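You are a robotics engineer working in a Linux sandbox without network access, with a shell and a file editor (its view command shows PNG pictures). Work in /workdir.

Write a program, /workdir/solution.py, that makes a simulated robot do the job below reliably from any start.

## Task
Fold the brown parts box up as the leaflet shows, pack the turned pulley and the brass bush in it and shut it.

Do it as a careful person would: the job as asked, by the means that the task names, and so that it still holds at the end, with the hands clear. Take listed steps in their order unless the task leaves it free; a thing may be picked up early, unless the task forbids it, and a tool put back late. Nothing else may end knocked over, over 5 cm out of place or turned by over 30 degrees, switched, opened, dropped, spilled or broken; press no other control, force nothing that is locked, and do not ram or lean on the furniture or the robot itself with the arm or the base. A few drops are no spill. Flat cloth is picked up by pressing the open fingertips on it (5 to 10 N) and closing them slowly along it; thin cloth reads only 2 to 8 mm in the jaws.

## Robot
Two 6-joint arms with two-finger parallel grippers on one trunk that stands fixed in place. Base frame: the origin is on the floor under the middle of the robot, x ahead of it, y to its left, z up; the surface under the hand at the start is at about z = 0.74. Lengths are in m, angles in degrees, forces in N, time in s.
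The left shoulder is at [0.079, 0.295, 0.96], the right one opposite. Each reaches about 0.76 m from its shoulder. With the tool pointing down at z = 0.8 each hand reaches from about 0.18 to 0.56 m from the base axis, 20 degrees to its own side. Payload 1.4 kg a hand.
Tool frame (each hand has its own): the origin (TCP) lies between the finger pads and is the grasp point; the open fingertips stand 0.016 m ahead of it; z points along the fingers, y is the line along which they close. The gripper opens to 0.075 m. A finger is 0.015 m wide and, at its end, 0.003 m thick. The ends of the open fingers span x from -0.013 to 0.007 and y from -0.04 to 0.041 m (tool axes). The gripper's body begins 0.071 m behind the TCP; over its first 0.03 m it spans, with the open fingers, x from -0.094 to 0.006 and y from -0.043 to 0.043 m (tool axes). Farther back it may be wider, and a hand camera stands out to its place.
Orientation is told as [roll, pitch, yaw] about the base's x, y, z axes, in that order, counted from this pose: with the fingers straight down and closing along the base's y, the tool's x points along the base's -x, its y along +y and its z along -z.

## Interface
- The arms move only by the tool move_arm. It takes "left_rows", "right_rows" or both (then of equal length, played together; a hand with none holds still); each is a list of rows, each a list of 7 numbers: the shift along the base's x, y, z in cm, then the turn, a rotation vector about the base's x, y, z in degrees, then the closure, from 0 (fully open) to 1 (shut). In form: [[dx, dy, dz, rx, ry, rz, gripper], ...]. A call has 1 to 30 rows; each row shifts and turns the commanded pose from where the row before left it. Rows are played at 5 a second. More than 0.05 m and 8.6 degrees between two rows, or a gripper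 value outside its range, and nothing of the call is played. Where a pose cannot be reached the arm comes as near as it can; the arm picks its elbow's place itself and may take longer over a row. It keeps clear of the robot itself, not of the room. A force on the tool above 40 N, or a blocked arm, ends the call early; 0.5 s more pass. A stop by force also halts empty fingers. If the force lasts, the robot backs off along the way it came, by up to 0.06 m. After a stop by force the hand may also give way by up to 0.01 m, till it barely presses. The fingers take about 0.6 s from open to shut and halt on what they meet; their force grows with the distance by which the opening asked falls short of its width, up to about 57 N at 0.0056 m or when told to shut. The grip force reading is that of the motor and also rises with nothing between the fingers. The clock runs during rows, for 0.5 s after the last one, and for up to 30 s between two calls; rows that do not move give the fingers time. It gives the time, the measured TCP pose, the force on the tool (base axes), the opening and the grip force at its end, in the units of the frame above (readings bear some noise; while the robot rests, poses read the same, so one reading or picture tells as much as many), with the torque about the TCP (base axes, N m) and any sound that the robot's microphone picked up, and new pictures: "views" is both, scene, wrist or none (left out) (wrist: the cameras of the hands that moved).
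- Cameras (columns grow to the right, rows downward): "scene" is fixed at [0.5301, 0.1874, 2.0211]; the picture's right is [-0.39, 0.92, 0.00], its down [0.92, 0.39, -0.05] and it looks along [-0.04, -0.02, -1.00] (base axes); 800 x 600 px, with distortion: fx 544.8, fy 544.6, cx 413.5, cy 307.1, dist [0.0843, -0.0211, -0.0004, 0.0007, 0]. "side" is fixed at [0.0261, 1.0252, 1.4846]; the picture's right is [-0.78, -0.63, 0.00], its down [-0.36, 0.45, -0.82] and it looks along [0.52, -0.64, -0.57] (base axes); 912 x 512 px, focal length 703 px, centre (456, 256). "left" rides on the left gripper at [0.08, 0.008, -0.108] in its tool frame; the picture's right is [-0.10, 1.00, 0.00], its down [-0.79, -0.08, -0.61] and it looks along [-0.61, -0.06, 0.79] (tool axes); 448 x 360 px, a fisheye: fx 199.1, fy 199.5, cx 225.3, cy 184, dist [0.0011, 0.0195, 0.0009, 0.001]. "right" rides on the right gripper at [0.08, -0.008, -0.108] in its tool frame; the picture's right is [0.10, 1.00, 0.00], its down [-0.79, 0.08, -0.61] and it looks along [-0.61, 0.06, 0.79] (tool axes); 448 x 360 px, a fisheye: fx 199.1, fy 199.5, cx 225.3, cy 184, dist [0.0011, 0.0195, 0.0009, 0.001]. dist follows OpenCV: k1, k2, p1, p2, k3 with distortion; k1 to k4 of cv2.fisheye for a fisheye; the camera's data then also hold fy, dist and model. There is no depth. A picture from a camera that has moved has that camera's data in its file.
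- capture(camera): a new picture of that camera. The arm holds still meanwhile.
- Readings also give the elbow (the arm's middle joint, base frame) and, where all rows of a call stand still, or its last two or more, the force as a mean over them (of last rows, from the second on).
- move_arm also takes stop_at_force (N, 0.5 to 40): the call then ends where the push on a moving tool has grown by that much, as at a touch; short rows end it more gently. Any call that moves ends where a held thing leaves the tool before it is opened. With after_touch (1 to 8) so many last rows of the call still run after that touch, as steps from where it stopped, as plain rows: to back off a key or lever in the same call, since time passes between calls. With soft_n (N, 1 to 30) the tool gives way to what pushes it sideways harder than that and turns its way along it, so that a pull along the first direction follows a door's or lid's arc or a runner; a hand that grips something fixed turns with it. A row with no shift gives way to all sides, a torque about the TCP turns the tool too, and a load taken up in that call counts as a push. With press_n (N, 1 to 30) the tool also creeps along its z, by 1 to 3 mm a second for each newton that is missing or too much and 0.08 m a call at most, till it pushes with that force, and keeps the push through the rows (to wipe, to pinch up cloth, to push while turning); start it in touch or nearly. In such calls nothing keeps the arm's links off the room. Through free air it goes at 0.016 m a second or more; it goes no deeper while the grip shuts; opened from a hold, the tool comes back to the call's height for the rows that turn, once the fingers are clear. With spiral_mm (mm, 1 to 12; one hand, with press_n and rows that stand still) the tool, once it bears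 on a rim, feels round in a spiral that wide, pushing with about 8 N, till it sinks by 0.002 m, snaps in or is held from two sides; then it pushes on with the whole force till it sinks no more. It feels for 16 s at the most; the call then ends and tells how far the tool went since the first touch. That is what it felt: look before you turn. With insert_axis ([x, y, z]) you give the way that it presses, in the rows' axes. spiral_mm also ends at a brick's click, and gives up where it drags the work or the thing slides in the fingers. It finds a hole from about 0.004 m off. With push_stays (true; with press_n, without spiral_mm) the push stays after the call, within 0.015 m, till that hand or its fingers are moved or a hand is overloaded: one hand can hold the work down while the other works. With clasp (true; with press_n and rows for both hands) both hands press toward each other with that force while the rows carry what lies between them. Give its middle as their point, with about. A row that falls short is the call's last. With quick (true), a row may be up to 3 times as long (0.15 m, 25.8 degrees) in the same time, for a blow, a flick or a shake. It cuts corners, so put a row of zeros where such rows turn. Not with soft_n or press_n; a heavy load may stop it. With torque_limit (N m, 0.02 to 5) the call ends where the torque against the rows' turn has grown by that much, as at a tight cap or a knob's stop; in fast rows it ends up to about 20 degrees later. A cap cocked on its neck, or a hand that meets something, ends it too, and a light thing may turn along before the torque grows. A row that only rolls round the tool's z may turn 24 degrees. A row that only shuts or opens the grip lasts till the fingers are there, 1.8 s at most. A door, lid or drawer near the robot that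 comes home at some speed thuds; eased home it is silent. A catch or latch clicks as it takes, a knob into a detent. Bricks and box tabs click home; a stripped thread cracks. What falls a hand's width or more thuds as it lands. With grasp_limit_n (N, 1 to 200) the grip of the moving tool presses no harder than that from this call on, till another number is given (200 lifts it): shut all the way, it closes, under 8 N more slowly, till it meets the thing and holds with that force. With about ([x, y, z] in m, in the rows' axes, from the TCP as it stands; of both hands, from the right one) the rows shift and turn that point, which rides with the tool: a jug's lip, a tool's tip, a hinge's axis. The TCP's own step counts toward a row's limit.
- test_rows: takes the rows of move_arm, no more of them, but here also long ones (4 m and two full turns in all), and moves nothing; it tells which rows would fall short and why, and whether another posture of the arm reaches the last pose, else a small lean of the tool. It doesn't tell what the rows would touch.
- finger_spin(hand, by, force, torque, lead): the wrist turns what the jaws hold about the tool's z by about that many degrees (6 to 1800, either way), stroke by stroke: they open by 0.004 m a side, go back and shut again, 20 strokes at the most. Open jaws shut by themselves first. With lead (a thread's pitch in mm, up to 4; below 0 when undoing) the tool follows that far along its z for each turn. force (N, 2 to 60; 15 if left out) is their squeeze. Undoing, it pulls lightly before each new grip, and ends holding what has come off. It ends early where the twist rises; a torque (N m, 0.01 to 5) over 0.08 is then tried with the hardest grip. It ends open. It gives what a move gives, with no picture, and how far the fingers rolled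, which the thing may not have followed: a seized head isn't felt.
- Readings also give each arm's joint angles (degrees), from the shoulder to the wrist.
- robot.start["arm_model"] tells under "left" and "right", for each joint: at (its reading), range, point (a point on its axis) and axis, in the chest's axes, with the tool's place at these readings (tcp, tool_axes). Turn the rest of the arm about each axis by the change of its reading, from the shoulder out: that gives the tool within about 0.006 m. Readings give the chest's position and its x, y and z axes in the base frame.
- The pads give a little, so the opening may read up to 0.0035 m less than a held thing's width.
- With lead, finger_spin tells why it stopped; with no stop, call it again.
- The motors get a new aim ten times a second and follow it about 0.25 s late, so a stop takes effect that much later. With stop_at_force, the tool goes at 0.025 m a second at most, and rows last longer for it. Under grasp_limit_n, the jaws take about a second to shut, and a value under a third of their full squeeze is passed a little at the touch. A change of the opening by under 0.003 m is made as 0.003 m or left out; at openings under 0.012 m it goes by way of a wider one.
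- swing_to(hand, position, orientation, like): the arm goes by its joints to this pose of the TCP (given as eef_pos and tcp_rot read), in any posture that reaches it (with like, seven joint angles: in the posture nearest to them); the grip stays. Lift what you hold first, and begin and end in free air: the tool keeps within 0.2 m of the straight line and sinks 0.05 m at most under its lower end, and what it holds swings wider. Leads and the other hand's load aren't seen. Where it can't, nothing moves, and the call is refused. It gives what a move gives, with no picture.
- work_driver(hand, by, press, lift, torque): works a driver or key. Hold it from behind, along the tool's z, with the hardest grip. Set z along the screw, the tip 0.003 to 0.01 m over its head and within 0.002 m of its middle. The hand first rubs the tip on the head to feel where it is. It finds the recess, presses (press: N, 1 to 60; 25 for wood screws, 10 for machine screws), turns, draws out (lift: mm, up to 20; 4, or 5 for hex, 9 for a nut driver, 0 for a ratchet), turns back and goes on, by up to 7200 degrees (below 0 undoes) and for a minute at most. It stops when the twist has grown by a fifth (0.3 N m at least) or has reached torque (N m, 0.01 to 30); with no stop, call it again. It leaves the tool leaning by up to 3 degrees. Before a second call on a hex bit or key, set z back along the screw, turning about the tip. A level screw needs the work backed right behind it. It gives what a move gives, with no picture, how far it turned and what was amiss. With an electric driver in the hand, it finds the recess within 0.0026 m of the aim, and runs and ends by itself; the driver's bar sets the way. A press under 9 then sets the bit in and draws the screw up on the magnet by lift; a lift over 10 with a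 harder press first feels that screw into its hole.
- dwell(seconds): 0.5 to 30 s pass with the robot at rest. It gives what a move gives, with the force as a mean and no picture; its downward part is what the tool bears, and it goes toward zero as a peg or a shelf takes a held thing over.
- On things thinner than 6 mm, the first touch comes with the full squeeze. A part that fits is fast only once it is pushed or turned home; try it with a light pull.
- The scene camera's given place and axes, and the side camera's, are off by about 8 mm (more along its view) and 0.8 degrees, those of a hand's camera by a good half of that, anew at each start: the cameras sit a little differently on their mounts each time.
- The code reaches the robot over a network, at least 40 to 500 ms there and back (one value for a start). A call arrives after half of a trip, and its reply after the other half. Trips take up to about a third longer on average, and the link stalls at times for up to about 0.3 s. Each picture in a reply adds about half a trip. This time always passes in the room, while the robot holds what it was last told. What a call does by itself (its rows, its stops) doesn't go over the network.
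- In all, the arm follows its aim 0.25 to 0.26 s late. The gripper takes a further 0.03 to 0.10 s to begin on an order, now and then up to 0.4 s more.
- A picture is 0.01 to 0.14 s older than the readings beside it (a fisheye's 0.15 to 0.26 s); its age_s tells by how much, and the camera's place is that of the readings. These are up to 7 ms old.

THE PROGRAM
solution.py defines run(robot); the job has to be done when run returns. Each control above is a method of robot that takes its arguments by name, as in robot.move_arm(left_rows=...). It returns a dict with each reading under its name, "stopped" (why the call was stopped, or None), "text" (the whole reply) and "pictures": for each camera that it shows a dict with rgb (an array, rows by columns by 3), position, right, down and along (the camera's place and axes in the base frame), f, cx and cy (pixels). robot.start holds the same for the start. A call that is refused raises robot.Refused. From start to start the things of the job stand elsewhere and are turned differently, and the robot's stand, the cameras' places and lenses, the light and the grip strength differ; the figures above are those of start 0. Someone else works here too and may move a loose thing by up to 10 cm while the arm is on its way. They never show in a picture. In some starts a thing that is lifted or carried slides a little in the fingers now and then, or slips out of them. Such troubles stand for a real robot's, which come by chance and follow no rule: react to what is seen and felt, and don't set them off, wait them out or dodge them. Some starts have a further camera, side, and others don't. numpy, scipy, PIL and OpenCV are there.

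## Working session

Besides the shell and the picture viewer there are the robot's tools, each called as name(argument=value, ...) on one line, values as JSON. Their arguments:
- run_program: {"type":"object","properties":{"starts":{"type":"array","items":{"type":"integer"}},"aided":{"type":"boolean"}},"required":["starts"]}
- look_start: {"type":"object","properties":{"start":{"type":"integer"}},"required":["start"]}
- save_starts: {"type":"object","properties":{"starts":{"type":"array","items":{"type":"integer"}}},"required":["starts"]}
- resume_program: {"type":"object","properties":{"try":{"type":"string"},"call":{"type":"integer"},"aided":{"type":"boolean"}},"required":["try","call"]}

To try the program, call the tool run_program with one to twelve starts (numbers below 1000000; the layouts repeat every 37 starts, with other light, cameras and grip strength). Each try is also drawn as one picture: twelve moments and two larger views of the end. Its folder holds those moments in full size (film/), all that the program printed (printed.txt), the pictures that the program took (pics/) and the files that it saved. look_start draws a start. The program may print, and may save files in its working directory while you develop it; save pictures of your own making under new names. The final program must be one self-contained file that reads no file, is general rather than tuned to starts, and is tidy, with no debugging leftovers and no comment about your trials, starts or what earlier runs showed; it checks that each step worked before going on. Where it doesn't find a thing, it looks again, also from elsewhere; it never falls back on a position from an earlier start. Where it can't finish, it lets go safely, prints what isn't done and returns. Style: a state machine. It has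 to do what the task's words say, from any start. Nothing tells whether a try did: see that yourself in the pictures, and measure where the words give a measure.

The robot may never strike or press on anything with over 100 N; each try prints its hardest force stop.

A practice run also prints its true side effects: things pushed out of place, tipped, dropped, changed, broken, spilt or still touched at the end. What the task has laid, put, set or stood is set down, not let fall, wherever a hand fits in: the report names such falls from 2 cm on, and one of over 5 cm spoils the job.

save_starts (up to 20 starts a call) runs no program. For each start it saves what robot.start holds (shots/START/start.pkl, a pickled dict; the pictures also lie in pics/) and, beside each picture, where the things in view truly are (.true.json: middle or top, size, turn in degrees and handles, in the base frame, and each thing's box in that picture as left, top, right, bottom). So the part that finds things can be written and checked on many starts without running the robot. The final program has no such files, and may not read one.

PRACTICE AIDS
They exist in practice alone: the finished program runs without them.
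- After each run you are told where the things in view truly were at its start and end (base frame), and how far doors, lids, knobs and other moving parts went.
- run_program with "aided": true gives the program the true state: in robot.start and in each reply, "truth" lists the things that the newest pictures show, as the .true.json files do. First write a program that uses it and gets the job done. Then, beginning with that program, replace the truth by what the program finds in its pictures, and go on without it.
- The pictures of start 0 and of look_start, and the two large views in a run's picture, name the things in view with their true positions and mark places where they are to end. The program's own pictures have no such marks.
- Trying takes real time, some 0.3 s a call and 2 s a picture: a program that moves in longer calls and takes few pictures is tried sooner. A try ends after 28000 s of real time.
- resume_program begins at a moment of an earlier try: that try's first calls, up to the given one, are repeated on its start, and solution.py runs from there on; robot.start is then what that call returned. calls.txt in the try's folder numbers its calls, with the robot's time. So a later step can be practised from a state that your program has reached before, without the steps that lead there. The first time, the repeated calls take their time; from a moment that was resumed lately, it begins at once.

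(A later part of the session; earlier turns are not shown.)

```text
truly, at the end (base frame, m): brown parts box middle [0.356, -0.064, 0.741], turned 0.0 degrees; turned pulley middle [0.317, -0.062, 0.751], turned 81.0 degrees; brown parts box inside top [0.356, -0.062, 0.743], turned 0.0 degrees; brass bush middle [0.384, -0.063, 0.752], turned -179.0 degrees; brown parts box left front ear middle [0.293, -0.122, 0.771], turned to 89.6 degrees (shut 90.0, open 0.0); brown parts box wall top middle [0.355, -0.122, 0.8], turned to 84.1 degrees (shut 90.0, open 0.0); brown parts box front wall middle [0.355, -0.126, 0.771], turned to 89.5 degrees (shut 90.0, open 0.0); brown parts box inner wall middle [0.355, -0.119, 0.772], turned to 95.1 degrees (shut 90.0, open 0.0); brown parts box lid flap middle [0.355, -0.114, 0.776], turned to 87.9 degrees (shut 90.0, open 0.0); brown parts box right front ear middle [0.417, -0.123, 0.77], turned to 89.6 degrees (shut 90.0, open 0.0); brown parts box left side middle [0.264, -0.063, 0.771], turned to 89.3 degrees (shut 90.0, open 0.0); brown parts box left lid wing middle [0.273, -0.059, 0.779], turned to 100.3 degrees (shut 90.0, open 0.0); leaflet middle [0.598, 0.38, 0.873], turned -85.0 degrees; brown parts box lid middle [0.356, -0.057, 0.8], turned to 91.9 degrees (shut 90.0, open 0.0); brown parts box left back ear middle [0.294, -0.005, 0.771], turned to 89.5 degrees (shut 90.0, open 0.0); brown parts box back wall middle [0.356, -0.001, 0.771], turned to 87.8 degrees (shut 90.0, open 0.0)
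truly, parts that move: brown parts box right lid wing turns from 90 (shut) to 0 (open) degrees: 0 at the start, -0.1 to 168 on the way, 99.1 at the end; brown parts box lid flap turns from 90 (shut) to 0 (open) degrees: -0 at the start, -0 to 103.6 on the way, 87.9 at the end; brown parts box lid turns from 90 (shut) to 0 (open) degrees: -0 at the start, -0.1 to 91.9 on the way, 91.9 at the end; brown parts box front wall turns from 90 (shut) to 0 (open) degrees: -0 at the start, -0.1 to 90.5 on the way, 89.5 at the end; brown parts box right back ear turns from 90 (shut) to 0 (open) degrees: 0 at the start, -32.8 to 147.3 on the way, 89.5 at the end; brown parts box wall top turns from 90 (shut) to 0 (open) degrees: -0 at the start, -0 to 97.5 on the way, 84.1 at the end; brown parts box inner wall turns from 90 (shut) to 0 (open) degrees: -0 at the start, -0 to 107.8 on the way, 95.1 at the end; brown parts box right front ear turns from 90 (shut) to 0 (open) degrees: -0 at the start, -32.8 to 139.7 on the way, 89.6 at the end
ears: the left hand cannot turn the left back ear
ears: the left hand cannot turn the left back ear
The box is folded, packed and shut.

start 3884: the program ran to its end; ended at 1487 s after 638 calls; force stops 0; side effects: none; picture: runs/128_start3884/film.png
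truly, at the start (base frame, m): brown parts box middle [0.387, 0.068, 0.741], turned 68.0 degrees; turned pulley middle [0.42, -0.154, 0.748], turned -41.0 degrees; brown parts box inside top [0.385, 0.069, 0.743], turned 68.0 degrees; brass bush middle [0.281, -0.181, 0.749], turned -39.0 degrees; brown parts box back wall middle [0.303, 0.103, 0.741], turned to -0.0 degrees (shut 90.0, open 0.0); brown parts box lid middle [0.224, 0.136, 0.741], turned to -0.0 degrees (shut 90.0, open 0.0); brown parts box left back ear middle [0.26, -0.01, 0.741], turned to 0.0 degrees (shut 90.0, open 0.0); brown parts box right back ear middle [0.352, 0.213, 0.741], turned to 0.0 degrees (shut 90.0, open 0.0); brown parts box left side middle [0.341, -0.043, 0.741], turned to -0.0 degrees (shut 90.0, open 0.0); brown parts box right side middle [0.433, 0.18, 0.741], turned to -0.0 degrees (shut 90.0, open 0.0); brown parts box left lid wing middle [0.18, 0.037, 0.741], turned to 0.0 degrees (shut 90.0, open 0.0); brown parts box right lid wing middle [0.263, 0.236, 0.741], turned to 0.0 degrees (shut 90.0, open 0.0); brown parts box front wall middle [0.471, 0.034, 0.741], turned to -0.0 degrees (shut 90.0, open 0.0); brown parts box lid flap middle [0.149, 0.166, 0.741], turned to -0.0 degrees (shut 90.0, open 0.0); brown parts box wall top middle [0.501, 0.021, 0.741], turned to -0.0 degrees (shut 90.0, open 0.0); brown parts box left front ear middle [0.422, -0.077, 0.741], turned to -0.0 degrees (shut 90.0, open 0.0)
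truly, at the end (base frame, m): brown parts box middle [0.365, -0.055, 0.741], turned -1.0 degrees; brown parts box inside top [0.366, -0.053, 0.743], turned -1.0 degrees; brass bush middle [0.387, -0.053, 0.752], turned -94.0 degrees; brown parts box left front ear middle [0.303, -0.113, 0.771], turned to 89.6 degrees (shut 90.0, open 0.0); brown parts box wall top middle [0.365, -0.114, 0.8], turned to 80.5 degrees (shut 90.0, open 0.0); brown parts box front wall middle [0.365, -0.117, 0.771], turned to 89.6 degrees (shut 90.0, open 0.0); brown parts box inner wall middle [0.365, -0.11, 0.772], turned to 98.7 degrees (shut 90.0, open 0.0); brown parts box lid flap middle [0.365, -0.105, 0.776], turned to 88.1 degrees (shut 90.0, open 0.0); brown parts box right front ear middle [0.427, -0.114, 0.771], turned to 89.6 degrees (shut 90.0, open 0.0); brown parts box left side middle [0.274, -0.054, 0.771], turned to 89.4 degrees (shut 90.0, open 0.0); brown parts box left lid wing middle [0.282, -0.05, 0.779], turned to 99.6 degrees (shut 90.0, open 0.0); brown parts box left back ear middle [0.304, 0.004, 0.771], turned to 89.5 degrees (shut 90.0, open 0.0); brown parts box back wall middle [0.366, 0.008, 0.771], turned to 87.8 degrees (shut 90.0, open 0.0); brown parts box lid middle [0.366, -0.048, 0.8], turned to 91.7 degrees (shut 90.0, open 0.0); brown parts box right back ear middle [0.428, 0.003, 0.771], turned to 89.5 degrees (shut 90.0, open 0.0); brown parts box right lid wing middle [0.448, -0.052, 0.78], turned to 102.1 degrees (shut 90.0, open 0.0)
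truly, parts that move: brown parts box back wall turns from 90 (shut) to 0 (open) degrees: -0 at the start, -1.2 to 90.4 on the way, 87.8 at the end; brown parts box lid turns from 90 (shut) to 0 (open) degrees: -0 at the start, -0.1 to 91.7 on the way, 91.7 at the end; brown parts box left back ear turns from 90 (shut) to 0 (open) degrees: 0 at the start, -27.9 to 147.6 on the way, 89.5 at the end; brown parts box right back ear turns from 90 (shut) to 0 (open) degrees: 0 at the start, -28.8 to 147.5 on the way, 89.5 at the end; brown parts box left side turns from 90 (shut) to 0 (open) degrees: -0 at the start, -0 to 147 on the way, 89.4 at the end; brown parts box right side turns from 90 (shut) to 0 (open) degrees: -0 at the start, -0.1 to 147.3 on the way, 89.9 at the end; brown parts box left lid wing turns from 90 (shut) to 0 (open) degrees: 0 at the start, 0 to 168.7 on the way, 99.6 at the end; brown parts box right lid wing turns from 90 (shut) to 0 (open) degrees: 0 at the start, 0 to 172 on the way, 102.1 at the end
The box is folded, packed and shut.
```

```bash
cd /workdir && sed -n '/===== wings/,/===== flap/p' runs/128_start3877/out.txt | cut -c1-220 | head -90
```

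```text
 350  807.7 ===== wings
 350  807.7 carry_box [285.0 0.0 -100.0]
 353  813.2  locate v68 r OK  m114 c0.01 s0.00 [356.8 -55.6 0.0] mv [1.3 2.6 0.1] err [12.8 8.4 1.0]
 360  828.9  locate v69 r OK  m174 c0.00 s0.00 [286.0 0.6 -99.2] mv [1.0 0.6 0.8] err [14.0 3.6 1.1]
 360  828.9 fold_over left left wing
 363  834.5   locate v70 r OK  m116 c0.02 s0.00 [284.2 -1.4 -99.0] mv [-1.8 -2.0 0.2] err [12.2 1.6 1.2]
 367  845.6  locate v71 l OK  m94 c0.01 s0.00 [287.6 1.3 -98.8] mv [3.4 2.7 0.3] err [15.6 4.3 1.5]
 367  845.6  poke left left wing 33 9
 378  864.8   TRUE poke [272.0 -3.0 -100.4]  ls90 fw90 wt80 iw99 lw7
 387  897.1  locate v72 r OK  m119 c0.00 s0.00 [286.3 -2.0 -98.7] mv [-1.3 -3.2 0.1] err [13.3 1.0 1.6] | lw7 | T lw6
 388  897.1  TRUE fold_over   lfe90
 388  897.1 SETBACK the left wing does not stand @ enter:1813 wings:2022
 389  897.1 TRUE setback   
 389  897.1 back_off
 395  908.0 ===== wings
 395  908.0 fold_over left left wing
 398  913.0   locate v73 r OK  m116 c0.01 s0.00 [284.8 -0.9 -98.9] mv [-1.5 1.0 -0.2] err [11.8 2.1 1.4]
 402  924.3  locate v74 l OK  m89 c0.01 s0.00 [287.6 2.2 -98.7] mv [2.8 3.2 0.2] err [14.6 5.2 1.5]
 402  924.3  poke left left wing 33 9
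 412  942.2   TRUE poke   lw16
 421  974.4  locate v75 r OK  m110 c0.01 s0.00 [286.7 -0.8 -98.6] mv [-0.8 -3.1 0.1] err [13.7 1.2 1.6] | lw52 | T lw15
 422  974.4  TRUE fold_over [273.0 -2.0 -100.2]  
 422  974.4 SETBACK the left wing does not stand @ enter:1813 wings:2022
 423  974.4 TRUE setback   
 423  974.4 back_off
 429  985.4 ===== wings
 429  985.4 fold_over left left wing
 432  990.4   locate v76 r OK  m98 c0.03 s0.00 [285.6 0.2 -98.8] mv [-1.1 1.1 -0.2] err [12.6 2.2 1.4]
 436 1001.4  locate v77 l OK  m88 c0.01 s0.11 [288.0 2.3 -98.7] mv [2.4 2.0 0.1] err [15.0 4.3 1.5]
 444 1030.5  locate v78 r OK  m85 c0.01 s0.00 [286.0 -2.4 -98.4] mv [-2.0 -4.6 0.3] err [13.0 -0.4 1.8] | lw71 | T lw15
 445 1030.5  TRUE fold_over   
 445 1030.5 SETBACK the left wing does not stand @ enter:1813 wings:2022
 446 1030.5 TRUE setback   
 446 1030.5 back_off
 453 1042.8 ===== wings
 453 1042.8 fold_over left left wing
 456 1047.8   locate v79 r OK  m97 c0.02 s0.00 [284.7 -0.7 -98.5] mv [-1.2 1.7 -0.1] err [11.7 1.3 1.6]
 460 1058.6  locate v80 l OK  m88 c0.01 s0.00 [288.5 2.7 -98.7] mv [3.8 3.4 -0.2] err [14.5 3.7 1.5]
 468 1087.2  locate v81 r OK  m102 c0.00 s0.00 [287.1 -1.2 -98.4] mv [-1.4 -3.9 0.3] err [13.1 -0.2 1.7] | lw16 | T lw15
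 469 1087.2  TRUE fold_over [274.0 -1.0 -100.1]  
 469 1087.2 SETBACK the left wing does not stand @ enter:1813 wings:2022
 470 1087.2 TRUE setback   
 470 1087.2 back_off
 477 1099.7 ===== wings
 477 1099.7 fold_over left left wing
 480 1104.7   locate v82 r OK  m113 c0.01 s0.00 [286.6 1.9 -98.8] mv [-0.5 3.2 -0.4] err [12.6 2.9 1.3]
 484 1115.8  locate v83 l OK  m83 c0.01 s0.00 [289.7 5.0 -98.6] mv [3.0 3.0 0.2] err [15.7 6.0 1.5]
 484 1115.8  poke left left wing 33 9
 491 1131.0   TRUE poke   lw23
 500 1161.8  locate v84 r OK  m101 c0.00 s0.00 [288.7 0.0 -98.3] mv [-1.0 -5.0 0.3] err [12.7 0.0 1.6] | lw22 | T lw21
 501 1161.8  TRUE fold_over [276.0 0.0 -99.9]  lw21
 501 1161.8 SETBACK the left wing does not stand @ enter:1813 wings:2022
 502 1161.8 TRUE setback   
 502 1161.8 back_off
 509 1174.2 ===== wings
 509 1174.2 fold_over left left wing
 512 1179.3   locate v85 r OK  m117 c0.01 s0.00 [287.6 2.8 -98.6] mv [-1.1 2.8 -0.3] err [11.6 2.8 1.3]
 516 1190.3  locate v86 l OK  m84 c0.01 s0.00 [291.0 5.5 -98.5] mv [3.4 2.7 0.1] err [15.0 5.5 1.4]
 516 1190.3  poke left left wing 33 9
 520 1198.4   TRUE poke   lw24
 520 1198.4  poke left left wing 33 11
 524 1206.3   TRUE poke   lw18
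 524 1206.3  poke left left wing 33 13
 528 1214.3   TRUE poke   
 537 1245.0  locate v87 r OK  m102 c0.00 s0.00 [288.9 0.2 -98.2] mv [-2.1 -5.3 0.3] err [12.9 -0.8 1.6] | lw91 | T lw96
 538 1245.0  TRUE fold_over   lw96
 538 1245.0 fold_over right right wing
 541 1255.0   locate v88 l OK  m110 c0.01 s0.01 [290.5 8.4 -98.7] mv [1.6 8.2 -0.6] err [14.5 7.4 1.1]
 545 1264.7  locate v89 r OK  m90 c0.01 s0.00 [290.7 3.4 -99.2] mv [0.3 -5.0 -0.4] err [14.7 2.4 0.7]
 545 1264.7  poke right right wing 33 9
 556 1284.1   TRUE poke   rw10
 565 1314.4  locate v90 l OK  m89 c0.00 s0.00 [289.0 7.4 -99.2] mv [-1.7 4.0 -0.0] err [13.0 6.4 0.8] | rw93 | T rw98
 566 1314.4  TRUE fold_over   rw98
 566 1314.4 ===== flap
```

```bash
cd /workdir && cat src/f_poses.py
```

```text
# ---------------------------------------------------------------- poses at the box, in the box frame

SIDE_NAME = {-1: 'left', 1: 'right'}
END_NAME = {-1: 'front', 1: 'back'}
EARS = (1, -1), (1, 1), (-1, -1), (-1, 1)
WALL_UP, EAR_IN, WALL_TOP = 88, 76, 61


def pressing(x, y, turn, z=CARD):
    return Pose(vec(x, y, z), turn, 0)


def jaws(front, lean, opening, force=NO_FORCE, step=8):
    """Jaws that open along Y and point toward +Y by `lean`, with the front finger's tip at a point."""
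    return Pose(front + vec(0, cos(lean), sin(lean)) * opening / 2, pointing(0, lean, Y), opening, force, step)


def pinch(name, point, along, angles, flip, opening=0, step=15):
    """The pads on both faces of a panel, at a point and pointing in a direction given on the flat blank."""
    R, shift = panel_frame(name, angles)
    y, z = flip * R[:, 2], R @ along
    return Pose(R @ vec(*point, CARD / 2) + shift, np.column_stack([cross(y, z), y, z]), opening, step=step)


def ear_name(sx, sy):
    return f'{SIDE_NAME[sx]} {END_NAME[sy]} ear'


def ear_pinch(sx, sy, angle, flip, opening=0, lift=0, side=WALL_UP):
    name = ear_name(sx, sy)
    return pinch(name, (sx * (127 + lift), sy * 96.3), -sx * X, {name: angle, PANELS[name].parent: side}, flip, opening)


def ear_holder(sx, sy):
    return pressing(-55 * sx, 12 - 124 * sy, pointing(90 - 90 * sx, tilt=20))


def wall_pinch(sx, flip, opening=0, lift=0):
    name = SIDE_NAME[sx] + ' side'
    return pinch(name, (sx * (128 + lift), 0), -sx * X, {name: 90}, flip, opening)


def flap_pinch(back_wall, flap, opening, out=0, lid=0):
    angles = {'back wall': back_wall, 'lid': lid, 'flap': min(flap, 120 - back_wall - lid)}
    along = vec(sin(8), -cos(8))
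    return pinch('flap', (vec(22, 263) - out * along)[:2], along, angles, -1, opening, 12)


def lid_push(back_wall, lid, force=0., gap=0, lower=0):
    """Shut fingers behind the lid, near its far end or lower down."""
    angles, turn = {'back wall': back_wall, 'lid': lid}, pointing(0, 38 + .15 * lid, -Y)
    _, along, across = panel_frame('lid', angles)[0].T
    inward = -turn[:, 2] if back_wall + lid < 52 else along
    at = folded('lid', vec(0, 232.5), angles) - (21 + .15 * lid + lower) * inward - (2 + gap) * across
    drag = along * np.interp(back_wall, [30, 70], [2, 0]) * (force > 0)
    return Pose(np.maximum(at, (-np.inf, -np.inf, 13)), turn, 0, across * force - drag, 14)


class Fold:
    """Poses of one fingertip that raises a panel lying on the table about its hinge."""

    POKE_LEAN = 9

    def __init__(self, name, length, heading, holder, end, lean=25, tilt=0, jam=0, hinge=None, opening=37.6, crease=150,
                 thrust=9):
        self.opening, self.crease, self.thrust = opening, crease, thrust
        self.name, self.length, self.heading, self.holder, self.end = name, length, heading, holder, end
        self.lean, self.tilt, self.jam, self.out = lean, tilt, jam, PANELS[name].out
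        self.holding = 3 * self.out - 25 * Z
        self.hinge = vec(*PANELS[name].hinge[:2]) if hinge is None else hinge

    def ray(self, angle):
        return self.out * cos(angle) + Z * sin(angle)

    def polar(self, at):
        return np.hypot((at - self.hinge) @ self.out, at[2]), atan2(at[2], (at - self.hinge) @ self.out)

    def pose(self, at, lean, force=NO_FORCE, step=8, tilt=0):
        turn = pointing(self.heading, lean, -self.out, tilt)
        return Pose(at, turn, self.opening, force, step, pad_point(turn, self.out, self.opening))

    def beyond(self, distance, height, lean=POKE_LEAN, force=NO_FORCE, step=5):
        return self.pose(self.hinge + self.out * (self.length + distance) + Z * height, lean, force, step)

    def poke(self, angle, push, lift, grow=0):
        """The pad pressed against the cut edge, which it takes along by friction."""
        at = self.hinge + self.ray(angle) * (self.length + grow * angle / 60)
        lean = self.POKE_LEAN - .4 * max(0, angle - 30)
        return self.pose(at, lean, lift * self.ray(angle + 90) - push * self.ray(angle), 6)

    def push(self, angle, start=9, load=1, gap=0):
        """The fingertip under the raised edge, then behind the panel."""
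        along, across = self.ray(angle), self.ray(angle + 90)
        under = max(0, self.length * sin(min(start, 14)) - 1) / cos(self.lean)
        depth = np.interp(angle, [40, 80], [under, max(under, 12)])
        clear = CARD / 2 + gap + 3 * max(0, sin(angle - 90 + self.lean))
        edge = self.hinge + Z * CARD / 2 + along * self.length
        at = edge - across * clear - depth * self.ray(max(angle, 90 - self.lean))
        bending = self.crease * np.radians(.4 * angle + 8) / (self.length - depth) * np.clip((angle - start) / 15, 0, 1)
        force = across * (bending + self.jam * max(0, angle - 131)) - along * np.interp(angle, [40, 70, 100], [5, 2, 0])
        return self.pose(at, self.lean, load * force, 8, self.tilt * np.interp(angle, [40, 100], [0, 1]))

    def key_poses(self):
        return [self.beyond(12, 0), self.beyond(8, 0, self.lean), self.push(90), self.push(self.end)]


SIDES = {SIDE_NAME[sx]: Fold(SIDE_NAME[sx] + ' side', 58.2, 90, pressing(-46 * sx, 0, pointing(90, 17, sx * X)), 150,
                             jam=.5) for sx in (-1, 1)}
WINGS = {SIDE_NAME[sx]: Fold(SIDE_NAME[sx] + ' wing', 49.8, 90, pressing(-25 * sx, 180, pointing(90, 28, sx * X, 15)),
                             162, lean=28, tilt=15) for sx in (-1, 1)}
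FLAP = Fold('flap', 50, 0, pressing(0, 152, pointing(0, 25, Y)), 103, thrust=14)
INNER_WALL = Fold('inner wall', 60.6, 0, pressing(-19, 12, pointing(0, 15, -Y)), 85, hinge=vec(0, -123), thrust=11)
FRONT_WALL = Fold('front wall', 60, 0, INNER_WALL.holder, 86, lean=38, opening=0, crease=300)
FRONT_START = FRONT_WALL.beyond(65, 12, FRONT_WALL.lean, step=20)
ROLL_HOLDER = pressing(-25, 100, pointing(0, 15, -Y))
TOP_HOLDER = Pose(vec(0, -59, WALL_TOP), pointing(0, 38, Y), 7)
OFF_THE_TOP = Pose(vec(0, -160, 70), TOP_HOLDER.turn, 0)
BEFORE_TUCK = Pose(vec(0, -117, 148), TOP_HOLDER.turn, 58, step=25)
BACKSTOP = pressing(0, 62, pointing(0, 26, -Y), 0)
ON_THE_LID = pressing(0, -25, pointing(0), WALL_TOP + CARD)
LAYING_BACK = [Pose(vec(-22, y, z), pointing(0, lean, Y), 0, -force * Z, 8) for y, z, lean, force in (
    (-20, 85, 38, 0), (85, 72, 38, 0), (112, 55, 34, 0), (140, 32, 30, 0), (160, 12, 25, 0), (165, CARD, 25, 8))]


# Shut fingers under the inner wall that lift the front wall off the table with it.
CURL = [FRONT_WALL.pose(vec(0, y, z), FRONT_WALL.lean, vec(0, 3, 1) * load)
        for y, z, load in ((-132, 10, 0), (-127, 23, .5), (-122, 35, 1), (-116, 44, 1))]


def roll(front_wall, bend, lean, opening=None, load=1):
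    """Jaws astride the front wall: the rear finger rolls the inner wall over, the front one backs the wall."""
    angles = {'front wall': front_wall, 'wall top': bend / 2, 'inner wall': bend / 2}
    rear = folded('inner wall', vec(10, -161.4), angles)
    opening = opening or min(70, (rear[1] + 64.5) / cos(lean))
    force = panel_frame('inner wall', angles)[0][:, 2] * min(4, bend / 15 + 1) * load
    return jaws(rear - vec(0, cos(lean), sin(lean)) * opening, lean, opening, force, 6)


ROLL_UP = [roll(*row) for row in (
    (50, 35, 30, 55), (60, 48, 30, 55), (68, 62, 30, 55), (74, 76, 30, 55), (80, 88, 30, 55), (85, 100, 30))]
ROLL_OVER = [roll(88, 112, 28), roll(90, 72, 38)._replace(force=3 * Y), roll(90, 100, 30), roll(90, 112, 28),
             roll(90, 125, 24), roll(90, 140, 20)]
ROLL_DOWN = [roll(90, 152, 14), roll(90, 162, 9), roll(90, 170, 5)]


def astride(height, opening, lean=0, force=NO_FORCE):
    """Jaws round the rolled front wall, the front finger against its outside."""
    return Pose(vec(10, -63.5 + max(opening, 11) / 2, height), pointing(0, lean, Y), opening, force, 4)


OVER_THE_ROLL = shifted(astride(14, 50), 0, -9, 0)._replace(step=8)


class Tuck:
    """Open jaws astride the flap's crease: the front tip bends the flap in, the rear one brings the lid down."""

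    FLAP_ARM, LID_ARM, LID_LENGTH, LID_TORQUE = 30, 78, 113, 70

    def __init__(self, lid, flap):
        angles, give = {'back wall': 89, 'lid': lid, 'flap': flap}, vec(0, 2)
        self.front = folded('flap', vec(0, 232.5 + self.FLAP_ARM), angles) + give
        self.rear = folded('lid', vec(0, 119.6 + self.LID_ARM), angles) + give
        _, self.along_flap, across_flap = panel_frame('flap', angles)[0].T
        self.across_lid, self.flap = panel_frame('lid', angles)[0][:, 2], flap
        push = np.interp(flap, [55, 70, 95, 120], [0, 55, 95, 105]) / self.FLAP_ARM
        self.on_flap = across_flap * push
        self.lacking = self.LID_TORQUE - push * (self.FLAP_ARM + self.LID_LENGTH * cos(flap))
        self.across_flap = across_flap

    def front_only(self, lean, opening, gap=0):
        force = self.on_flap + self.along_flap * self.lacking / (self.LID_LENGTH * sin(self.flap))
        return jaws(self.front - gap * self.across_flap, lean, opening, force * (gap == 0))

    def both(self):
        line = self.rear - self.front
        force = self.on_flap + self.across_lid * self.lacking / self.LID_ARM
        return jaws(self.front, atan2(line[2], line[1]), norm(line), force)

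    def rear_only(self, lean, opening, force):
        return jaws(self.rear - vec(0, cos(lean), sin(lean)) * opening, lean, opening, force)


def round_part(at, height, heading, tilt):
    """Open jaws round a part that lies on the table."""
    turn = pointing(heading, tilt=tilt)
    return Pose(at + vec(*5 * turn[:2, 2], height), turn, FULL_OPENING, step=8)


def part_in_box(part, at, tilt=PACKING_TILT, heading=0):
    return Pose(at + Z * (CARD + part.grip), pointing(heading, tilt=tilt), step=8)
```

```bash
cd /workdir && cat w/sv.py; grep -n "err \[" runs/128_start3877/out.txt | sed -E 's/ +/ /g' | awk 'NR%4==0' | cut -c1-130 | head -30; grep -n -i "places\|station" runs/128_start3877/out.txt | head
```

```text
"""show a saved view with the fitted and the true outline: sv.py run/vNNN [scale]"""
import sys,os; sys.path.insert(0,'/workdir/w'); os.chdir('/workdir')
from dbg import *
import glob
def find(p):
    r,v=p.split('/'); r,_,s=r.partition('_'); return glob.glob('/workdir/runs/%03d_start%s/v%03d.pkl'%(int(r),s or '*',int(v)))[0]
def relocate(d):
    t=Tracker({h:d['arm'] for h in HANDS}); t.place=d['place']; t.angles=dict(d['angles']); t.spread=d['spread'].copy()
    ok=t.locate(d['view'],d['guesses']); return t,ok
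if __name__=='__main__':
    ims=[]
    for p in sys.argv[1:]:
        d=load_view(find(p)); v=d['view']; S=2
        im=cv2.resize(np.clip(v.rgb*150,0,255).astype(np.uint8)[...,::-1],None,fx=S,fy=S,interpolation=cv2.INTER_CUBIC)
        if d['kind']=='box':
            fits=[]; fe=prog.fit_edges
            def f(view,camera,*a): r=fe(view,camera,*a); fits.append((camera,r)); return r
            prog.fit_edges=f; t,ok=relocate(d); prog.fit_edges=fe
            cam,r=fits[-1]; cam=(cam[0]+r.change[:3],cam[1]@rotation(r.change[3:]))
            print(p,ok,r.matched,'%.2f'%r.conflict,fmt(t.place),fmt(r.angles),'| T',fmt(true_angles(d['truth'])) if d['truth'] else '','cam',fmt(cam[0]))
            o=Outline(v,cam,r.angles); us=o.contour()[0]
            for px,u in zip(o.pixels,us): cv2.circle(im,tuple(np.rint((px+.5)*S-.5).astype(int)),1,(0,255,0) if u else (255,0,0),-1)
        ims.append(im)
    n=min(len(ims),3 if len(ims)!=4 else 2); ims+=[ims[0]*0]*(-len(ims)%n); im=np.vstack([np.hstack(ims[k:k+n]) for k in range(0,len(ims),n)]); s=min(1,1800/im.shape[1]); cv2.imwrite('/tmp/v.png',cv2.resize(im,None,fx=s,fy=s,interpolation=cv2.INTER_AREA))
5: 11 16.6 locate v4 l OK L m161 c0.03 s0.00 [393.7 -33.3 -108.3] mv [-1.6 -0.0 0.3] err [13.7 6.7 0.7]
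10: 16 39.7 locate v8 l OK L m165 c0.02 s0.00 [393.1 -34.2 -108.4] mv [-0.1 -0.2 0.0] err [13.1 5.8 1.0]
14: 25 59.9 locate v12 r OK L m116 c0.01 s0.00 [393.9 -33.2 -108.3] mv [0.6 0.9 0.1] err [13.9 6.8 1.1]
19: 29 68.6 spot v16 pulley OK 0.65 [455.0 -305.4] err [16.0 7.6]
24: 34 85.6 spot v20 bush OK 0.66 [333.6 -254.0] err [15.6 3.0]
33: 59 136.4 locate v24 r OK L m131 c0.01 s0.00 [390.1 -72.3 -97.0] mv [0.5 -2.4 -0.5] err [15.1 3.7 0.6]
37: 70 163.4 locate v28 l OK L m141 c0.01 s0.00 [371.3 -9.0 -93.8] mv [-0.1 -0.1 0.0] err [13.3 6.0 0.9]
41: 79 185.0 locate v32 r OK L m126 c0.01 s0.00 [371.7 -9.6 -93.7] mv [0.1 -0.2 -0.0] err [13.7 5.4 0.9]
45: 87 201.9 locate v36 r OK L m138 c0.01 s0.00 [371.7 -9.6 -93.7] mv [0.1 0.0 0.0] err [13.7 5.4 0.9]
53: 116 270.2 locate v40 r OK m159 c0.02 s0.01 [373.0 -8.4 -93.6] mv [-1.2 -0.4 -0.3] err [14.0 5.6 1.1] | ls85 | T ls87
64: 147 343.1 locate v44 l OK m135 c0.02 s0.01 [371.2 -9.1 -93.8] mv [-1.4 0.6 -0.1] err [12.2 5.9 0.9]
69: 173 399.9 locate v48 r OK m105 c0.01 s0.00 [385.8 3.5 -90.4] mv [0.6 0.6 0.2] err [13.8 7.5 1.1]
75: 208 487.2 locate v52 l OK m182 c0.02 s0.00 [384.7 1.0 -90.1] mv [-2.0 0.1 0.7] err [12.7 4.0 1.0] | rbe85 | T rbe88
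81: 242 572.6 locate v56 r OK m218 c0.01 s0.00 [388.7 2.8 -89.9] mv [3.2 0.4 0.0] err [16.7 5.8 1.1] | lfe79 | T lfe82
90: 269 635.0 locate v60 r OK m171 c0.01 s0.00 [386.8 3.5 -90.1] mv [1.4 -2.3 -0.6] err [14.8 5.5 0.8]
96: 292 688.5 locate v64 r OK m114 c0.01 s0.00 [357.2 -58.7 -0.2] mv [0.4 -0.5 0.0] err [14.2 5.3 1.1] | wt43 | T wt41
143: 353 813.2 locate v68 r OK m114 c0.01 s0.00 [356.8 -55.6 0.0] mv [1.3 2.6 0.1] err [12.8 8.4 1.0]
150: 387 897.1 locate v72 r OK m119 c0.00 s0.00 [286.3 -2.0 -98.7] mv [-1.3 -3.2 0.1] err [13.3 1.0 1.6] | lw7 | T lw6
168: 432 990.4 locate v76 r OK m98 c0.03 s0.00 [285.6 0.2 -98.8] mv [-1.1 1.1 -0.2] err [12.6 2.2 1.4]
178: 460 1058.6 locate v80 l OK m88 c0.01 s0.00 [288.5 2.7 -98.7] mv [3.8 3.4 -0.2] err [14.5 3.7 1.5]
190: 500 1161.8 locate v84 r OK m101 c0.00 s0.00 [288.7 0.0 -98.3] mv [-1.0 -5.0 0.3] err [12.7 0.0 1.6] | lw22 | T lw21
208: 541 1255.0 locate v88 l OK m110 c0.01 s0.01 [290.5 8.4 -98.7] mv [1.6 8.2 -0.6] err [14.5 7.4 1.1]
217: 576 1341.6 locate v92 r OK m171 c0.00 s0.00 [355.0 -142.5 10.0] mv [0.0 2.5 -0.0] err [14.0 5.5 1.2]
226: 607 1411.4 locate v96 r OK m148 c0.01 s0.00 [356.4 -144.3 9.8] mv [-0.7 -1.6 -0.2] err [15.4 3.7 1.0]
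234: 635 1486.7 spot v100 pulley OK 0.80 [457.5 -308.6] err [18.5 4.4]
241: 657 1516.3 locate v104 r OK m167 c0.05 s0.00 [354.9 -135.1 10.0] mv [-0.1 -0.3 0.0] err [13.9 5.9 1.1]
248: 679 1548.6 spot v108 bush OK 0.63 [379.4 -129.7] err [15.4 5.3]
279: 717 1633.2 locate v112 l OK m167 c0.01 s0.00 [355.7 -139.0 9.9] mv [-1.2 0.7 0.4] err [13.7 4.0 0.7] | bw88 l89 fl88 | T bw88
```

```bash
cd /workdir && cat src/g_plan.py src/d_track.py
```

```text
# ---------------------------------------------------------------- where to work

Station = namedtuple('Station', 'usual moments angles swing', defaults=((0,),))
STANDING = {'left side': 90, 'right side': 90}
WALLED = {name: 90 for name in NAMES if name.endswith(('side', 'ear'))}
ROLLED = {'front wall': 90, 'wall top': 82, 'inner wall': 98}


def stations():
    """For each stage: the box's usual place, the hands' most awkward poses there, how the box is folded, and the
    turns through which it arrives."""
    def both(worker, holder, poses):
        return [{worker: pose, other(worker): holder} for pose in poses]

    def folding(folds):
        return [moment for hand, fold in folds.items() for moment in both(hand, fold.holder, fold.key_poses())]

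    def turning(sx, sy):
        grips = ((1, -20, 0), (1, 25, 0), (1, 148, 0), (1, 88, 50)) if sy > 0 else (
            (1, -20, 0), (1, 0, 0), (1, 70, 0), (1, 40, 50), (-1, 35, 0), (-1, 140, 0), (-1, 84, 50))
        poses = [ear_pinch(sx, sy, angle, sx * flip, lift=lift) for flip, angle, lift in grips]
        moments = both(SIDE_NAME[sx], ear_holder(sx, sy), poses) + [{SIDE_NAME[-sx]: raised(ear_holder(sx, sy), 60)}]
        return Station(vec(385, 0, -90), moments, STANDING)

    front = (both('right', INNER_WALL.holder, [INNER_WALL.beyond(15, 0), FRONT_START, *FRONT_WALL.key_poses()[1:]])
             + both('right', ROLL_HOLDER, [ROLL_UP[0], ROLL_OVER[4], astride(9, 0)])
             + [{'left': shifted(ROLL_HOLDER, -35, 0, 0)}])
    lid = (folding({'left': FLAP}) + both('left', TOP_HOLDER, [
        flap_pinch(0, 50, 30, 25), flap_pinch(50, 50, 0), shifted(lid_push(10, 0), 0, 55, 0), lid_push(88, 40)])
           + both('right', BACKSTOP, [Tuck(55, 116).both(), Tuck(90, 90).rear_only(0, 40, NO_FORCE)])
           + [{'right': pose} for pose in (OFF_THE_TOP, BEFORE_TUCK)]
           + [{'right': part_in_box(part, part.slot)} for part in PARTS])
    return {'sides': Station(vec(385, 0, -90), folding(SIDES), {}),
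            **{ear_name(*ear): turning(*ear) for ear in EARS},
            'front': Station(vec(360, -60, 0), front, WALLED, (-60, -40, -20, 0)),
            'wings': Station(vec(285, 0, -90), folding(WINGS), WALLED | ROLLED),
            'lid': Station(vec(355, -65, 0), lid, WALLED | ROLLED, (-60, -40, -20, 0))}


STATIONS = stations()


def compose(places, offsets):
    """Places after moves that are given in the box frame."""
    return places + dot(about_z(places[..., 2]), offsets[..., None, :])


def from_column(points):
    """How far points are from the column that carries the trunk."""
    return np.maximum(points[..., 0] - 90, abs(points[..., 1]) - 130)


def push_choices():
    """Pushes of one fingertip on the flat blank's edge: the fingertip's way, and the blank's moves along it."""
    def covered(out, along):
        return on_blank(BLANK, RIM + out * RIM_OUT + along * cross(Z, RIM_OUT)) >= 0

    free = covered(-4, 11) & covered(-4, -11) & (norm(RIM_OUT) > 0)
    for out, along in product((6, 16, 30), (-12, 0, 12)):
        free &= ~covered(out, along)
    ways, moves, gyration = [], [], 135
    for point, out in zip(RIM[free][::3] * (1, 1, 0), RIM_OUT[free][::3]):
        for slant, length in product((-12, 0, 12), (35, 70, 120, 170)):
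            direction, lever = about_z(slant) @ -out, point - BLANK_MIDDLE
            rate = cross(lever, direction)[2] / gyration ** 2 + 1e-6
            pivot = BLANK_MIDDLE + cross(Z, direction) / rate
            turns = np.degrees(np.linspace(0, length, 5) * np.sign(rate) / norm(point - pivot))
            moves.append(pivot - about_z(turns) @ pivot + turns[:, None] * Z)
            ways.append([point + 20 * out, *placed(moves[-1], [point + out])[:, 0]])
    return np.array(ways), np.array(moves), RIM[free][::5]


class Planner:
    """Chooses places for the box and the parts, and ways to get them there."""

    OFFSETS = grid(span(140, 20), span(180, 20), span(50, 10))
    WAYS, MOVES, EDGE = push_choices()
    STANCES = [(hand, tilt, spin) for tilt in (0, 18, 35, -22) for spin in (0, 65, -65) for hand in HANDS]

    def __init__(self, rig, room):
        self.rig, self.room = rig, room
        self.shunned = {name: [] for name in STATIONS}
        self.places = {name: self.best_place(name) for name in STATIONS}
        self.stances = np.zeros(room.SHAPE, int)
        for bit, (hand, tilt, spin) in enumerate(self.STANCES):
            self.stances |= (self.reach(hand, room.cells, tilt, spin) > 12).reshape(room.SHAPE) << bit

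    def best_place(self, name):
        places = STATIONS[name].usual + self.OFFSETS
        return places[np.argmin(self.shortfall(name, places) + .04 * distance(self.OFFSETS, 0))]

    def shun(self, name, place):
        """Gives up a place at which a hand has lacked room."""
        self.shunned[name].append(place)
        self.places[name] = self.best_place(name)

    def reach(self, hand, points, tilt, spin=0):
        """The margin of a hand that faces away from its shoulder with its tip at these points."""
        R = about_z(azimuth(self.rig.arms[hand], points)) @ rotation(-Y * tilt) @ pointing(spin)
        return self.rig.margin(hand, points - R @ TIP, R)[0]

    def margin(self, hand, pose, places):
        R = about_z(places[:, 2]) @ pose.turn
        return self.rig.margin(hand, placed(places, [pose.at])[:, 0] - R @ pose.point, R)

    def shortfall(self, name, places):
        """By how many mm a stage's work lacks room at each of these places."""
        station, reach, apart = STATIONS[name], np.inf, np.inf
        for moment in station.moments:
            margins, balls = zip(*(self.margin(hand, pose, places) for hand, pose in moment.items()))
            reach = np.minimum(reach, np.min(margins, 0))
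            apart = np.minimum(apart, gap_between(*balls)) if len(balls) == 2 else apart
        touched = [pose.at for moment in station.moments for pose in moment.values() if pose.at[2] < 8]
        footing = self.room.on_table(placed(places, touched + [vec(-30, 30), vec(30, 30)])).min(1)
        card = placed(places, np.vstack(placed(grid([0], [0], station.swing), card_points(station.angles, 40))))
        trunk = np.where(card[..., 2] > 15, card[..., 0] - TRUNK_FRONT, from_column(card)).min(1)
        lacks = (12 - reach, 22 - apart, 25 - footing, 20 - self.room.from_leaflet(card).min(1), 15 - trunk,
                 *(45 - distance(places, place) for place in self.shunned[name]))
        return sum(np.maximum(lack, 0) for lack in lacks)

    def suits(self, name, place, lenience=0):
        here, there = self.shortfall(name, np.array([place, self.places[name]]))
        return here < there + 8 + 2 * lenience and distance(place, self.places[name]) < 35 + 6 * lenience

    def stances_for(self, ways):
        """The stances, as bits, that can push along these ways. Fingers that point along their way would dig in."""
        bits = np.bitwise_and.reduce(self.room.lookup(self.stances, ways), -1)
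        course = np.diff(ways, axis=-2)
        outward_share = {hand: cos(atan2(course[..., 1], course[..., 0]) - azimuth(arm, ways[..., 1:, :]))
                         for hand, arm in self.rig.arms.items()}
        for bit, (hand, tilt, _) in enumerate(self.STANCES):
            bits &= ~(((tilt * outward_share[hand]).max(-1) > 9) << bit)
        return bits

    def push(self, place, goal, parts, futile):
        """The first of a row of pushes that takes the flat blank to a goal: stance, fingertip's way, next place."""
        def leeway(places):
            edge = placed(places, self.EDGE)
            room = [self.room.from_leaflet(edge) - 25, from_column(edge) - 10, *(norm(edge - at) - 50 for at in parts)]
            return np.minimum(np.min(room, (0, -1)), self.room.on_table(placed(places, [BLANK_MIDDLE]))[..., 0] - 90)

        beam, firsts, best = place[None], None, (np.inf, None)
        least = min(0, leeway(place) - 3)
        for depth in range(7):
            tips = placed(beam, self.WAYS.reshape(-1, 3)).reshape(len(beam), *self.WAYS.shape)
            stances = self.stances_for(tips)
            good = (stances > 0) & (self.room.on_table(tips).min(-1) > 15)
            for at in parts:
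                good &= norm(tips - at).min(-1) > 55
            for at in futile:
                good &= norm(tips[..., 0, :] - at) > 25
            origin, choice = np.nonzero(good)
            places = compose(beam[origin, None], self.MOVES[choice][:, [2, 4]])
            cost = distance(places[:, 1], goal) + np.where(leeway(places).min(1) < least, np.inf, 0)
            order = np.argsort(cost)[:np.isfinite(cost).sum()]
            if not len(order):
                break
            keep = order[np.sort(np.unique(np.rint(places[order, 1] / (30, 30, 10)), True, axis=0)[1])[:25]]
            if firsts is None:
                openers = [(stances[0, k], tips[0, k], after) for k, after in zip(choice, places[:, 1])]
            beam, firsts = places[keep, 1], keep if firsts is None else firsts[origin[keep]]
            best = min(best, (cost[keep[0]] + 20 * depth, firsts[0]), key=lambda entry: entry[0])
            if cost[keep[0]] < 20:
                break
        if best[1] is None:
            raise Setback('there is no way to push the blank')
        bits, way, after = openers[best[1]]
        return self.STANCES[int(bits & -bits).bit_length() - 1], way, after

    def route(self, place, goal, angles):
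        """Places on the way to a goal, bent to the right as far as the card needs to clear the leaflet."""
        count = int(distance(place, goal) / 12) + 2
        bulge = np.minimum(1, 2 - abs(np.linspace(-2, 2, count)))[:, None] * -Y
        routes = way_between(place, goal, count) + np.multiply.outer((0, 25, 50, 75, 100), bulge)
        gaps = self.room.from_leaflet(placed(routes, card_points(angles))).min(-1)
        return routes[np.argmax(np.minimum(gaps.min(1), min(45, *gaps[0, [0, -1]])))]

    def carry(self, place, goal, angles):
        """The grip on a side wall that takes the box farthest toward a goal, and the places on the way."""
        places = self.route(place, goal, angles)
        best = None
        for hand, sx, flip in product(HANDS, (-1, 1), (1, -1)):
            margin = np.minimum(*(self.margin(hand, wall_pinch(sx, flip, lift=lift), places)[0] for lift in (0, 40)))
            count = np.cumprod(margin > 3).sum()
            if count > 1 and (best is None or (count, margin[:count].min()) > best[0]):
                best = (count, margin[:count].min()), (hand, sx, flip, places[:count])
        if best is None:
            raise Setback('no hand reaches a side of the box')
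        return best[1]

    def work_area(self, place):
        """Points that the card or a fingertip will pass."""
        points = []
        for name, station in STATIONS.items():
            points += [*placed(self.route(place, self.places[name], station.angles), card_points(station.angles)),
                       placed(self.places[name], [pose.at for moment in station.moments for pose in moment.values()])]
            place = self.places[name]
        return cKDTree(np.vstack(points) * (1, 1, 0))

    def spot(self, area, origin, tilt, others):
        """A place on the table where a part is out of the way."""
        cells = self.room.cells
        cells = cells[(self.room.on_table(cells) > 40) & (cells[:, 0] > 210) & (cells[:, 1] < 50)]
        good = (self.reach('right', cells, tilt) > 12) & (self.reach('right', cells, PACKING_TILT) > 25)
        for at in others:
            good &= norm(cells - at) > 75
        cells = cells[good]
        if not len(cells):
            raise Setback('there is no room for the parts')
        return cells[np.argmax(np.minimum(area.query(cells)[0], 100) + np.minimum(self.room.on_table(cells), 70) / 2
                               - .04 * norm(cells - origin))]


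class Tracker:
    """Where the box is and how it is folded. The flat blank also serves to calibrate the arms."""

    LOOSE = np.array([20., 20, 5])
    NEARBY = grid(span(132, 12), span(132, 12), span(30, 5))
    CLOSE = grid(span(8, 4), span(8, 4), span(3, 1.5))
    ANYWHERE = grid(np.arange(200, 640, 20), np.arange(-260, 420, 20), np.arange(-180, 180, 8))

    def __init__(self, arms):
        self.arms, self.place, self.angles = arms, None, dict.fromkeys(NAMES, 0)
        self.spread = np.diag(np.r_[Arm.ERROR_SPREAD, Arm.ERROR_SPREAD, self.LOOSE] ** 2)
        self.anchor, self.lessons, self.foreign = None, Counter(), .08

    def search(self, views):
        """The likeliest places of the box on the whole table, each turned another way."""
        guess = vec(400, 100, -90) if self.place is None else self.place
        scores = sum(np.maximum(match_places(view, self.ANYWHERE, guess, self.angles), -.2) for view in views)
        places = []
        for place in self.ANYWHERE[np.argsort(-scores)[:2000]]:
            if all(abs(wrap(place[2] - known[2])) > 30 for known in places):
                places.append(place)
        return places[:3]

    def predict(self, arm, place):
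        """The hand camera in the box frame, how it changes with the unknowns, and its scatter between views."""
        def camera(x):
            return in_box_frame(place + x[-3:], arm.camera(arm.joints, arm.backlash, arm.errors + x[:-3]))

        count = len(arm.errors)
        first = HANDS.index(arm.hand) * count
        now, H = camera(np.zeros(count + 3)), np.zeros((6, len(self.spread)))
        for column, nudge in zip([*range(first, first + count), -3, -2, -1], .01 * np.eye(count + 3)):
            H[:, column] = camera_change(now, camera(nudge)) / .01
        joints = H[:, first:first + 6]
        return now, H, joints @ joints.T * .06 ** 2 + np.diag([.3] * 3 + [.05] * 3) ** 2

    def likeliest(self, view, place, guesses):
        """The guess at the hinges whose outline covers the most card and the least table, and its score."""
        scores = [Outline(view, in_box_frame(place, view.camera), {**self.angles, **guess}).support()
                  - 1.5 * sum(abs(angle - self.angles[name]) for name, angle in guess.items()) for guess in guesses]
        return guesses[np.argmax(scores)], max(scores)

    def roughly(self, view, guesses):
        """The likeliest place and guess, sought from the expected hinges and from the expected place."""
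        found = []
        for guess in {}, self.likeliest(view, self.place, guesses)[0]:
            place = self.place
            for offsets in self.NEARBY, self.CLOSE:
                scores = match_places(view, place + offsets, place, {**self.angles, **guess})
                place = place + offsets[np.argmax(scores - 1e-4 * distance(offsets, 0))]
            found.append((place, *self.likeliest(view, place, guesses)))
            if not guesses[0]:
                break
        return max(found, key=lambda entry: entry[2])[:2]

    def locate(self, view, guesses=({},), calibrate=False):
        """Updates the place, and the hinges for which angles are guessed. False if the box doesn't show."""
        arm, (place, guess) = view.arm, self.roughly(view, guesses)
        camera, H, scatter = self.predict(arm, place)
        angles = {**self.angles, **guess}
        spread = H[:, :-3] @ self.spread[:-3, :-3] @ H[:, :-3].T + H[:, -3:] * self.LOOSE ** 2 @ H[:, -3:].T + scatter
        doubts = {**{name: 2 for name, angle in angles.items() if angle > 15}, **dict.fromkeys(guess, 8)}
        fit = fit_edges(view, camera, spread, angles, doubts, (16, 12, 8, 5, 3, 3) if calibrate else (8, 6, 4, 3, 3))
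        if fit.matched < 40 or fit.conflict > self.foreign or fit.spill > .15:
            return False
        self.place = place + self.LOOSE ** 2 * (H[:, -3:].T @ np.linalg.solve(spread, fit.change))
        self.angles.update({name: fit.angles[name] for name in guess})
        if not calibrate:
            self.anchor = None
        elif fit.matched > 90:
            self.learn(arm, (camera[0] + fit.change[:3], camera[1] @ rotation(fit.change[3:])), fit.spread[:6, :6])
        return True

    def learn(self, arm, seen, seen_spread):
        """A Kalman step on both arms' errors and the place where the blank has been lying."""
        for moved in self.anchor is None, True:
            if moved:
                self.anchor = self.place
                self.spread[-3:], self.spread[:, -3:] = 0, 0
                self.spread[-3:, -3:] = np.diag(self.LOOSE ** 2)
            camera, H, scatter = self.predict(arm, self.anchor)
            surprise, S = camera_change(camera, seen), H @ self.spread @ H.T + scatter + seen_spread
            if surprise @ np.linalg.solve(S, surprise) < 45:
                gain = self.spread @ H.T @ np.linalg.inv(S)
                self.spread -= gain @ S @ gain.T
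                change = gain @ surprise
                for hand, part in zip(HANDS, np.split(change[:-3], 2)):
                    self.arms[hand].errors += part
                self.place = self.anchor = self.anchor + change[-3:]
                self.lessons[arm.hand] += 1
                return

    def points(self):
        return placed(self.place, card_points(self.angles))


def between(ranges, step=4):
    """Guesses for hinges, from their lowest and highest angles."""
    choices = [range(low, high + 1, step) for low, high in ranges.values()]
    return [dict(zip(ranges, angles)) for angles in product(*choices)]


def camera_change(before, after):
    return np.r_[after[0] - before[0], turn_of(before[1].T @ after[1])]


# ---------------------------------------------------------------- the parts and the room

Part = namedtuple('Part', 'name height grip width flange bore rings chroma slot')
PARTS = (Part('pulley', 17, 4, 54.5, 54.5, 3, (8, 12), (-.12, .09), vec(-36, 3)),
         Part('bush', 18, 8.5, 37, 46.5, 7, (15, 17), (.17, 1), vec(30, 3)))
PACKING_TILT = 15


def find_part(view, part, middle, reach, allowed):
    """Looks for the part's dark bore in a ring of its metal. Gives its place and how clearly it shows."""
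    def metal_at(radius, angle):
        return np.roll(metal, (round(radius * cos(angle) / cell), round(radius * sin(angle) / cell)), (0, 1))

    cell, offsets = 1.5, span(reach + 24, 1.5)
    points = grid(offsets, offsets, [0]) + vec(*middle[:2], part.height)
    colours = sample(view.rgb, view.project(points)).reshape(len(offsets), len(offsets), 3)
    colours = cv2.GaussianBlur(colours, (0, 0), .8)
    light = colours.mean(2)
    metal = light * ((chroma(colours) > part.chroma[0]) & (chroma(colours) < part.chroma[1]))
    rays = [np.max([metal_at(radius, angle) for radius in part.rings], 0) for angle in range(0, 360, 20)]
    ring = np.percentile(rays, (0, 50), 0).reshape(2, -1)
    bore = cv2.GaussianBlur(light, (0, 0), part.bore / cell / 2).ravel()
    clarity = np.sqrt(np.maximum((ring - bore) / (ring + .1), 0).prod(0))
    clarity *= (abs(points - vec(*middle[:2]))[:, :2].max(1) <= reach) & allowed(points)
    best = np.argmax(clarity)
    darkness = np.maximum(ring[0, best] - light.ravel(), 0) * (norm(points - points[best]) < 2 * part.bore) + 1e-9
    return (darkness @ points / darkness.sum()) * (1, 1, 0), clarity[best]


class Room:
    """A map of the table: how far its top goes and where the leaflet stands."""

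    CELL, CORNER, SHAPE, LEAFLET_HEIGHT = 10, np.array([100, -750]), (80, 165), 270

    def __init__(self):
        self.cells = np.c_[grid(*map(np.arange, self.SHAPE)) * self.CELL + self.CORNER, np.zeros(np.prod(self.SHAPE))]
        self.inside, self.apart = np.full(self.SHAPE, 100.), np.full(self.SHAPE, 500.)

    def draw(self, views, box_place):
        def disc(mm):
            return cv2.getStructuringElement(cv2.MORPH_ELLIPSE, (mm // self.CELL,) * 2)

        bare, paper = np.zeros((2,) + self.SHAPE, np.uint8)
        for view in views:
            colours = sample(view.rgb, view.project(self.cells[:, None] + grid(span(3, 3), span(3, 3), [0])))
            light, green = colours.mean(2), colours[..., 1] / (colours.sum(2) + .01) - 1 / 3
            grey = (abs(chroma(colours).mean(1)) < .03) & (abs(green.mean(1)) < .015) & (np.ptp(light, axis=1) < .2)
            grey &= (light.mean(1) > .62) & (light.mean(1) < 1.3)
            bare += cv2.morphologyEx(grey.reshape(self.SHAPE).astype(np.uint8), cv2.MORPH_OPEN, disc(50))
            paper |= ((light.max(1) > 1.05) & (chroma(colours).min(1) < .1) & ~grey).reshape(self.SHAPE)
        card = on_blank(BLANK, (self.cells - vec(*box_place[:2])) @ about_z(box_place[2])).reshape(self.SHAPE) >= 0
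        pieces = ndimage.label(bare | cv2.dilate(card.astype(np.uint8), disc(90)))[0]
        sightings = bare * (pieces == np.bincount(pieces[card]).argmax()) + 2 * card
        top = cv2.fillConvexPoly(np.zeros(self.SHAPE, np.uint8), cv2.convexHull(np.argwhere(sightings)[:, ::-1]), 1)
        self.inside = ndimage.distance_transform_edt(np.pad(top, 1))[1:-1, 1:-1] * self.CELL
        hidden = (sightings < 2) & cv2.dilate(paper, disc(70))
        pieces, count = ndimage.label(cv2.morphologyEx(hidden, cv2.MORPH_OPEN, disc(70)) & top)
        sizes = ndimage.sum(paper, pieces, range(1, count + 1))
        if count and max(sizes) * self.CELL ** 2 > 80 * 80:
            leaflet = cv2.dilate(np.uint8(pieces == 1 + np.argmax(sizes)), disc(50)) & hidden
            self.apart = ndimage.distance_transform_edt(leaflet == 0) * self.CELL

    def lookup(self, cells, points):
        index = np.rint((points[..., :2] - self.CORNER) / self.CELL).astype(int)
        return cells[np.clip(index[..., 0], 0, self.SHAPE[0] - 1), np.clip(index[..., 1], 0, self.SHAPE[1] - 1)]

    def on_table(self, points):
        """How far points are from the table's edges."""
        return self.lookup(self.inside, points)

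    def from_leaflet(self, points):
        """How far points are from the leaflet, which leans away from the robot."""
        above = np.maximum(points[..., 2] - self.LEAFLET_HEIGHT, 0)
        return np.hypot(self.lookup(self.apart, points - .2 * (points[..., 2] - above)[..., None] * X), above)

    def gap(self, balls):
        return (self.from_leaflet(balls) - RADII).min(-1)
```

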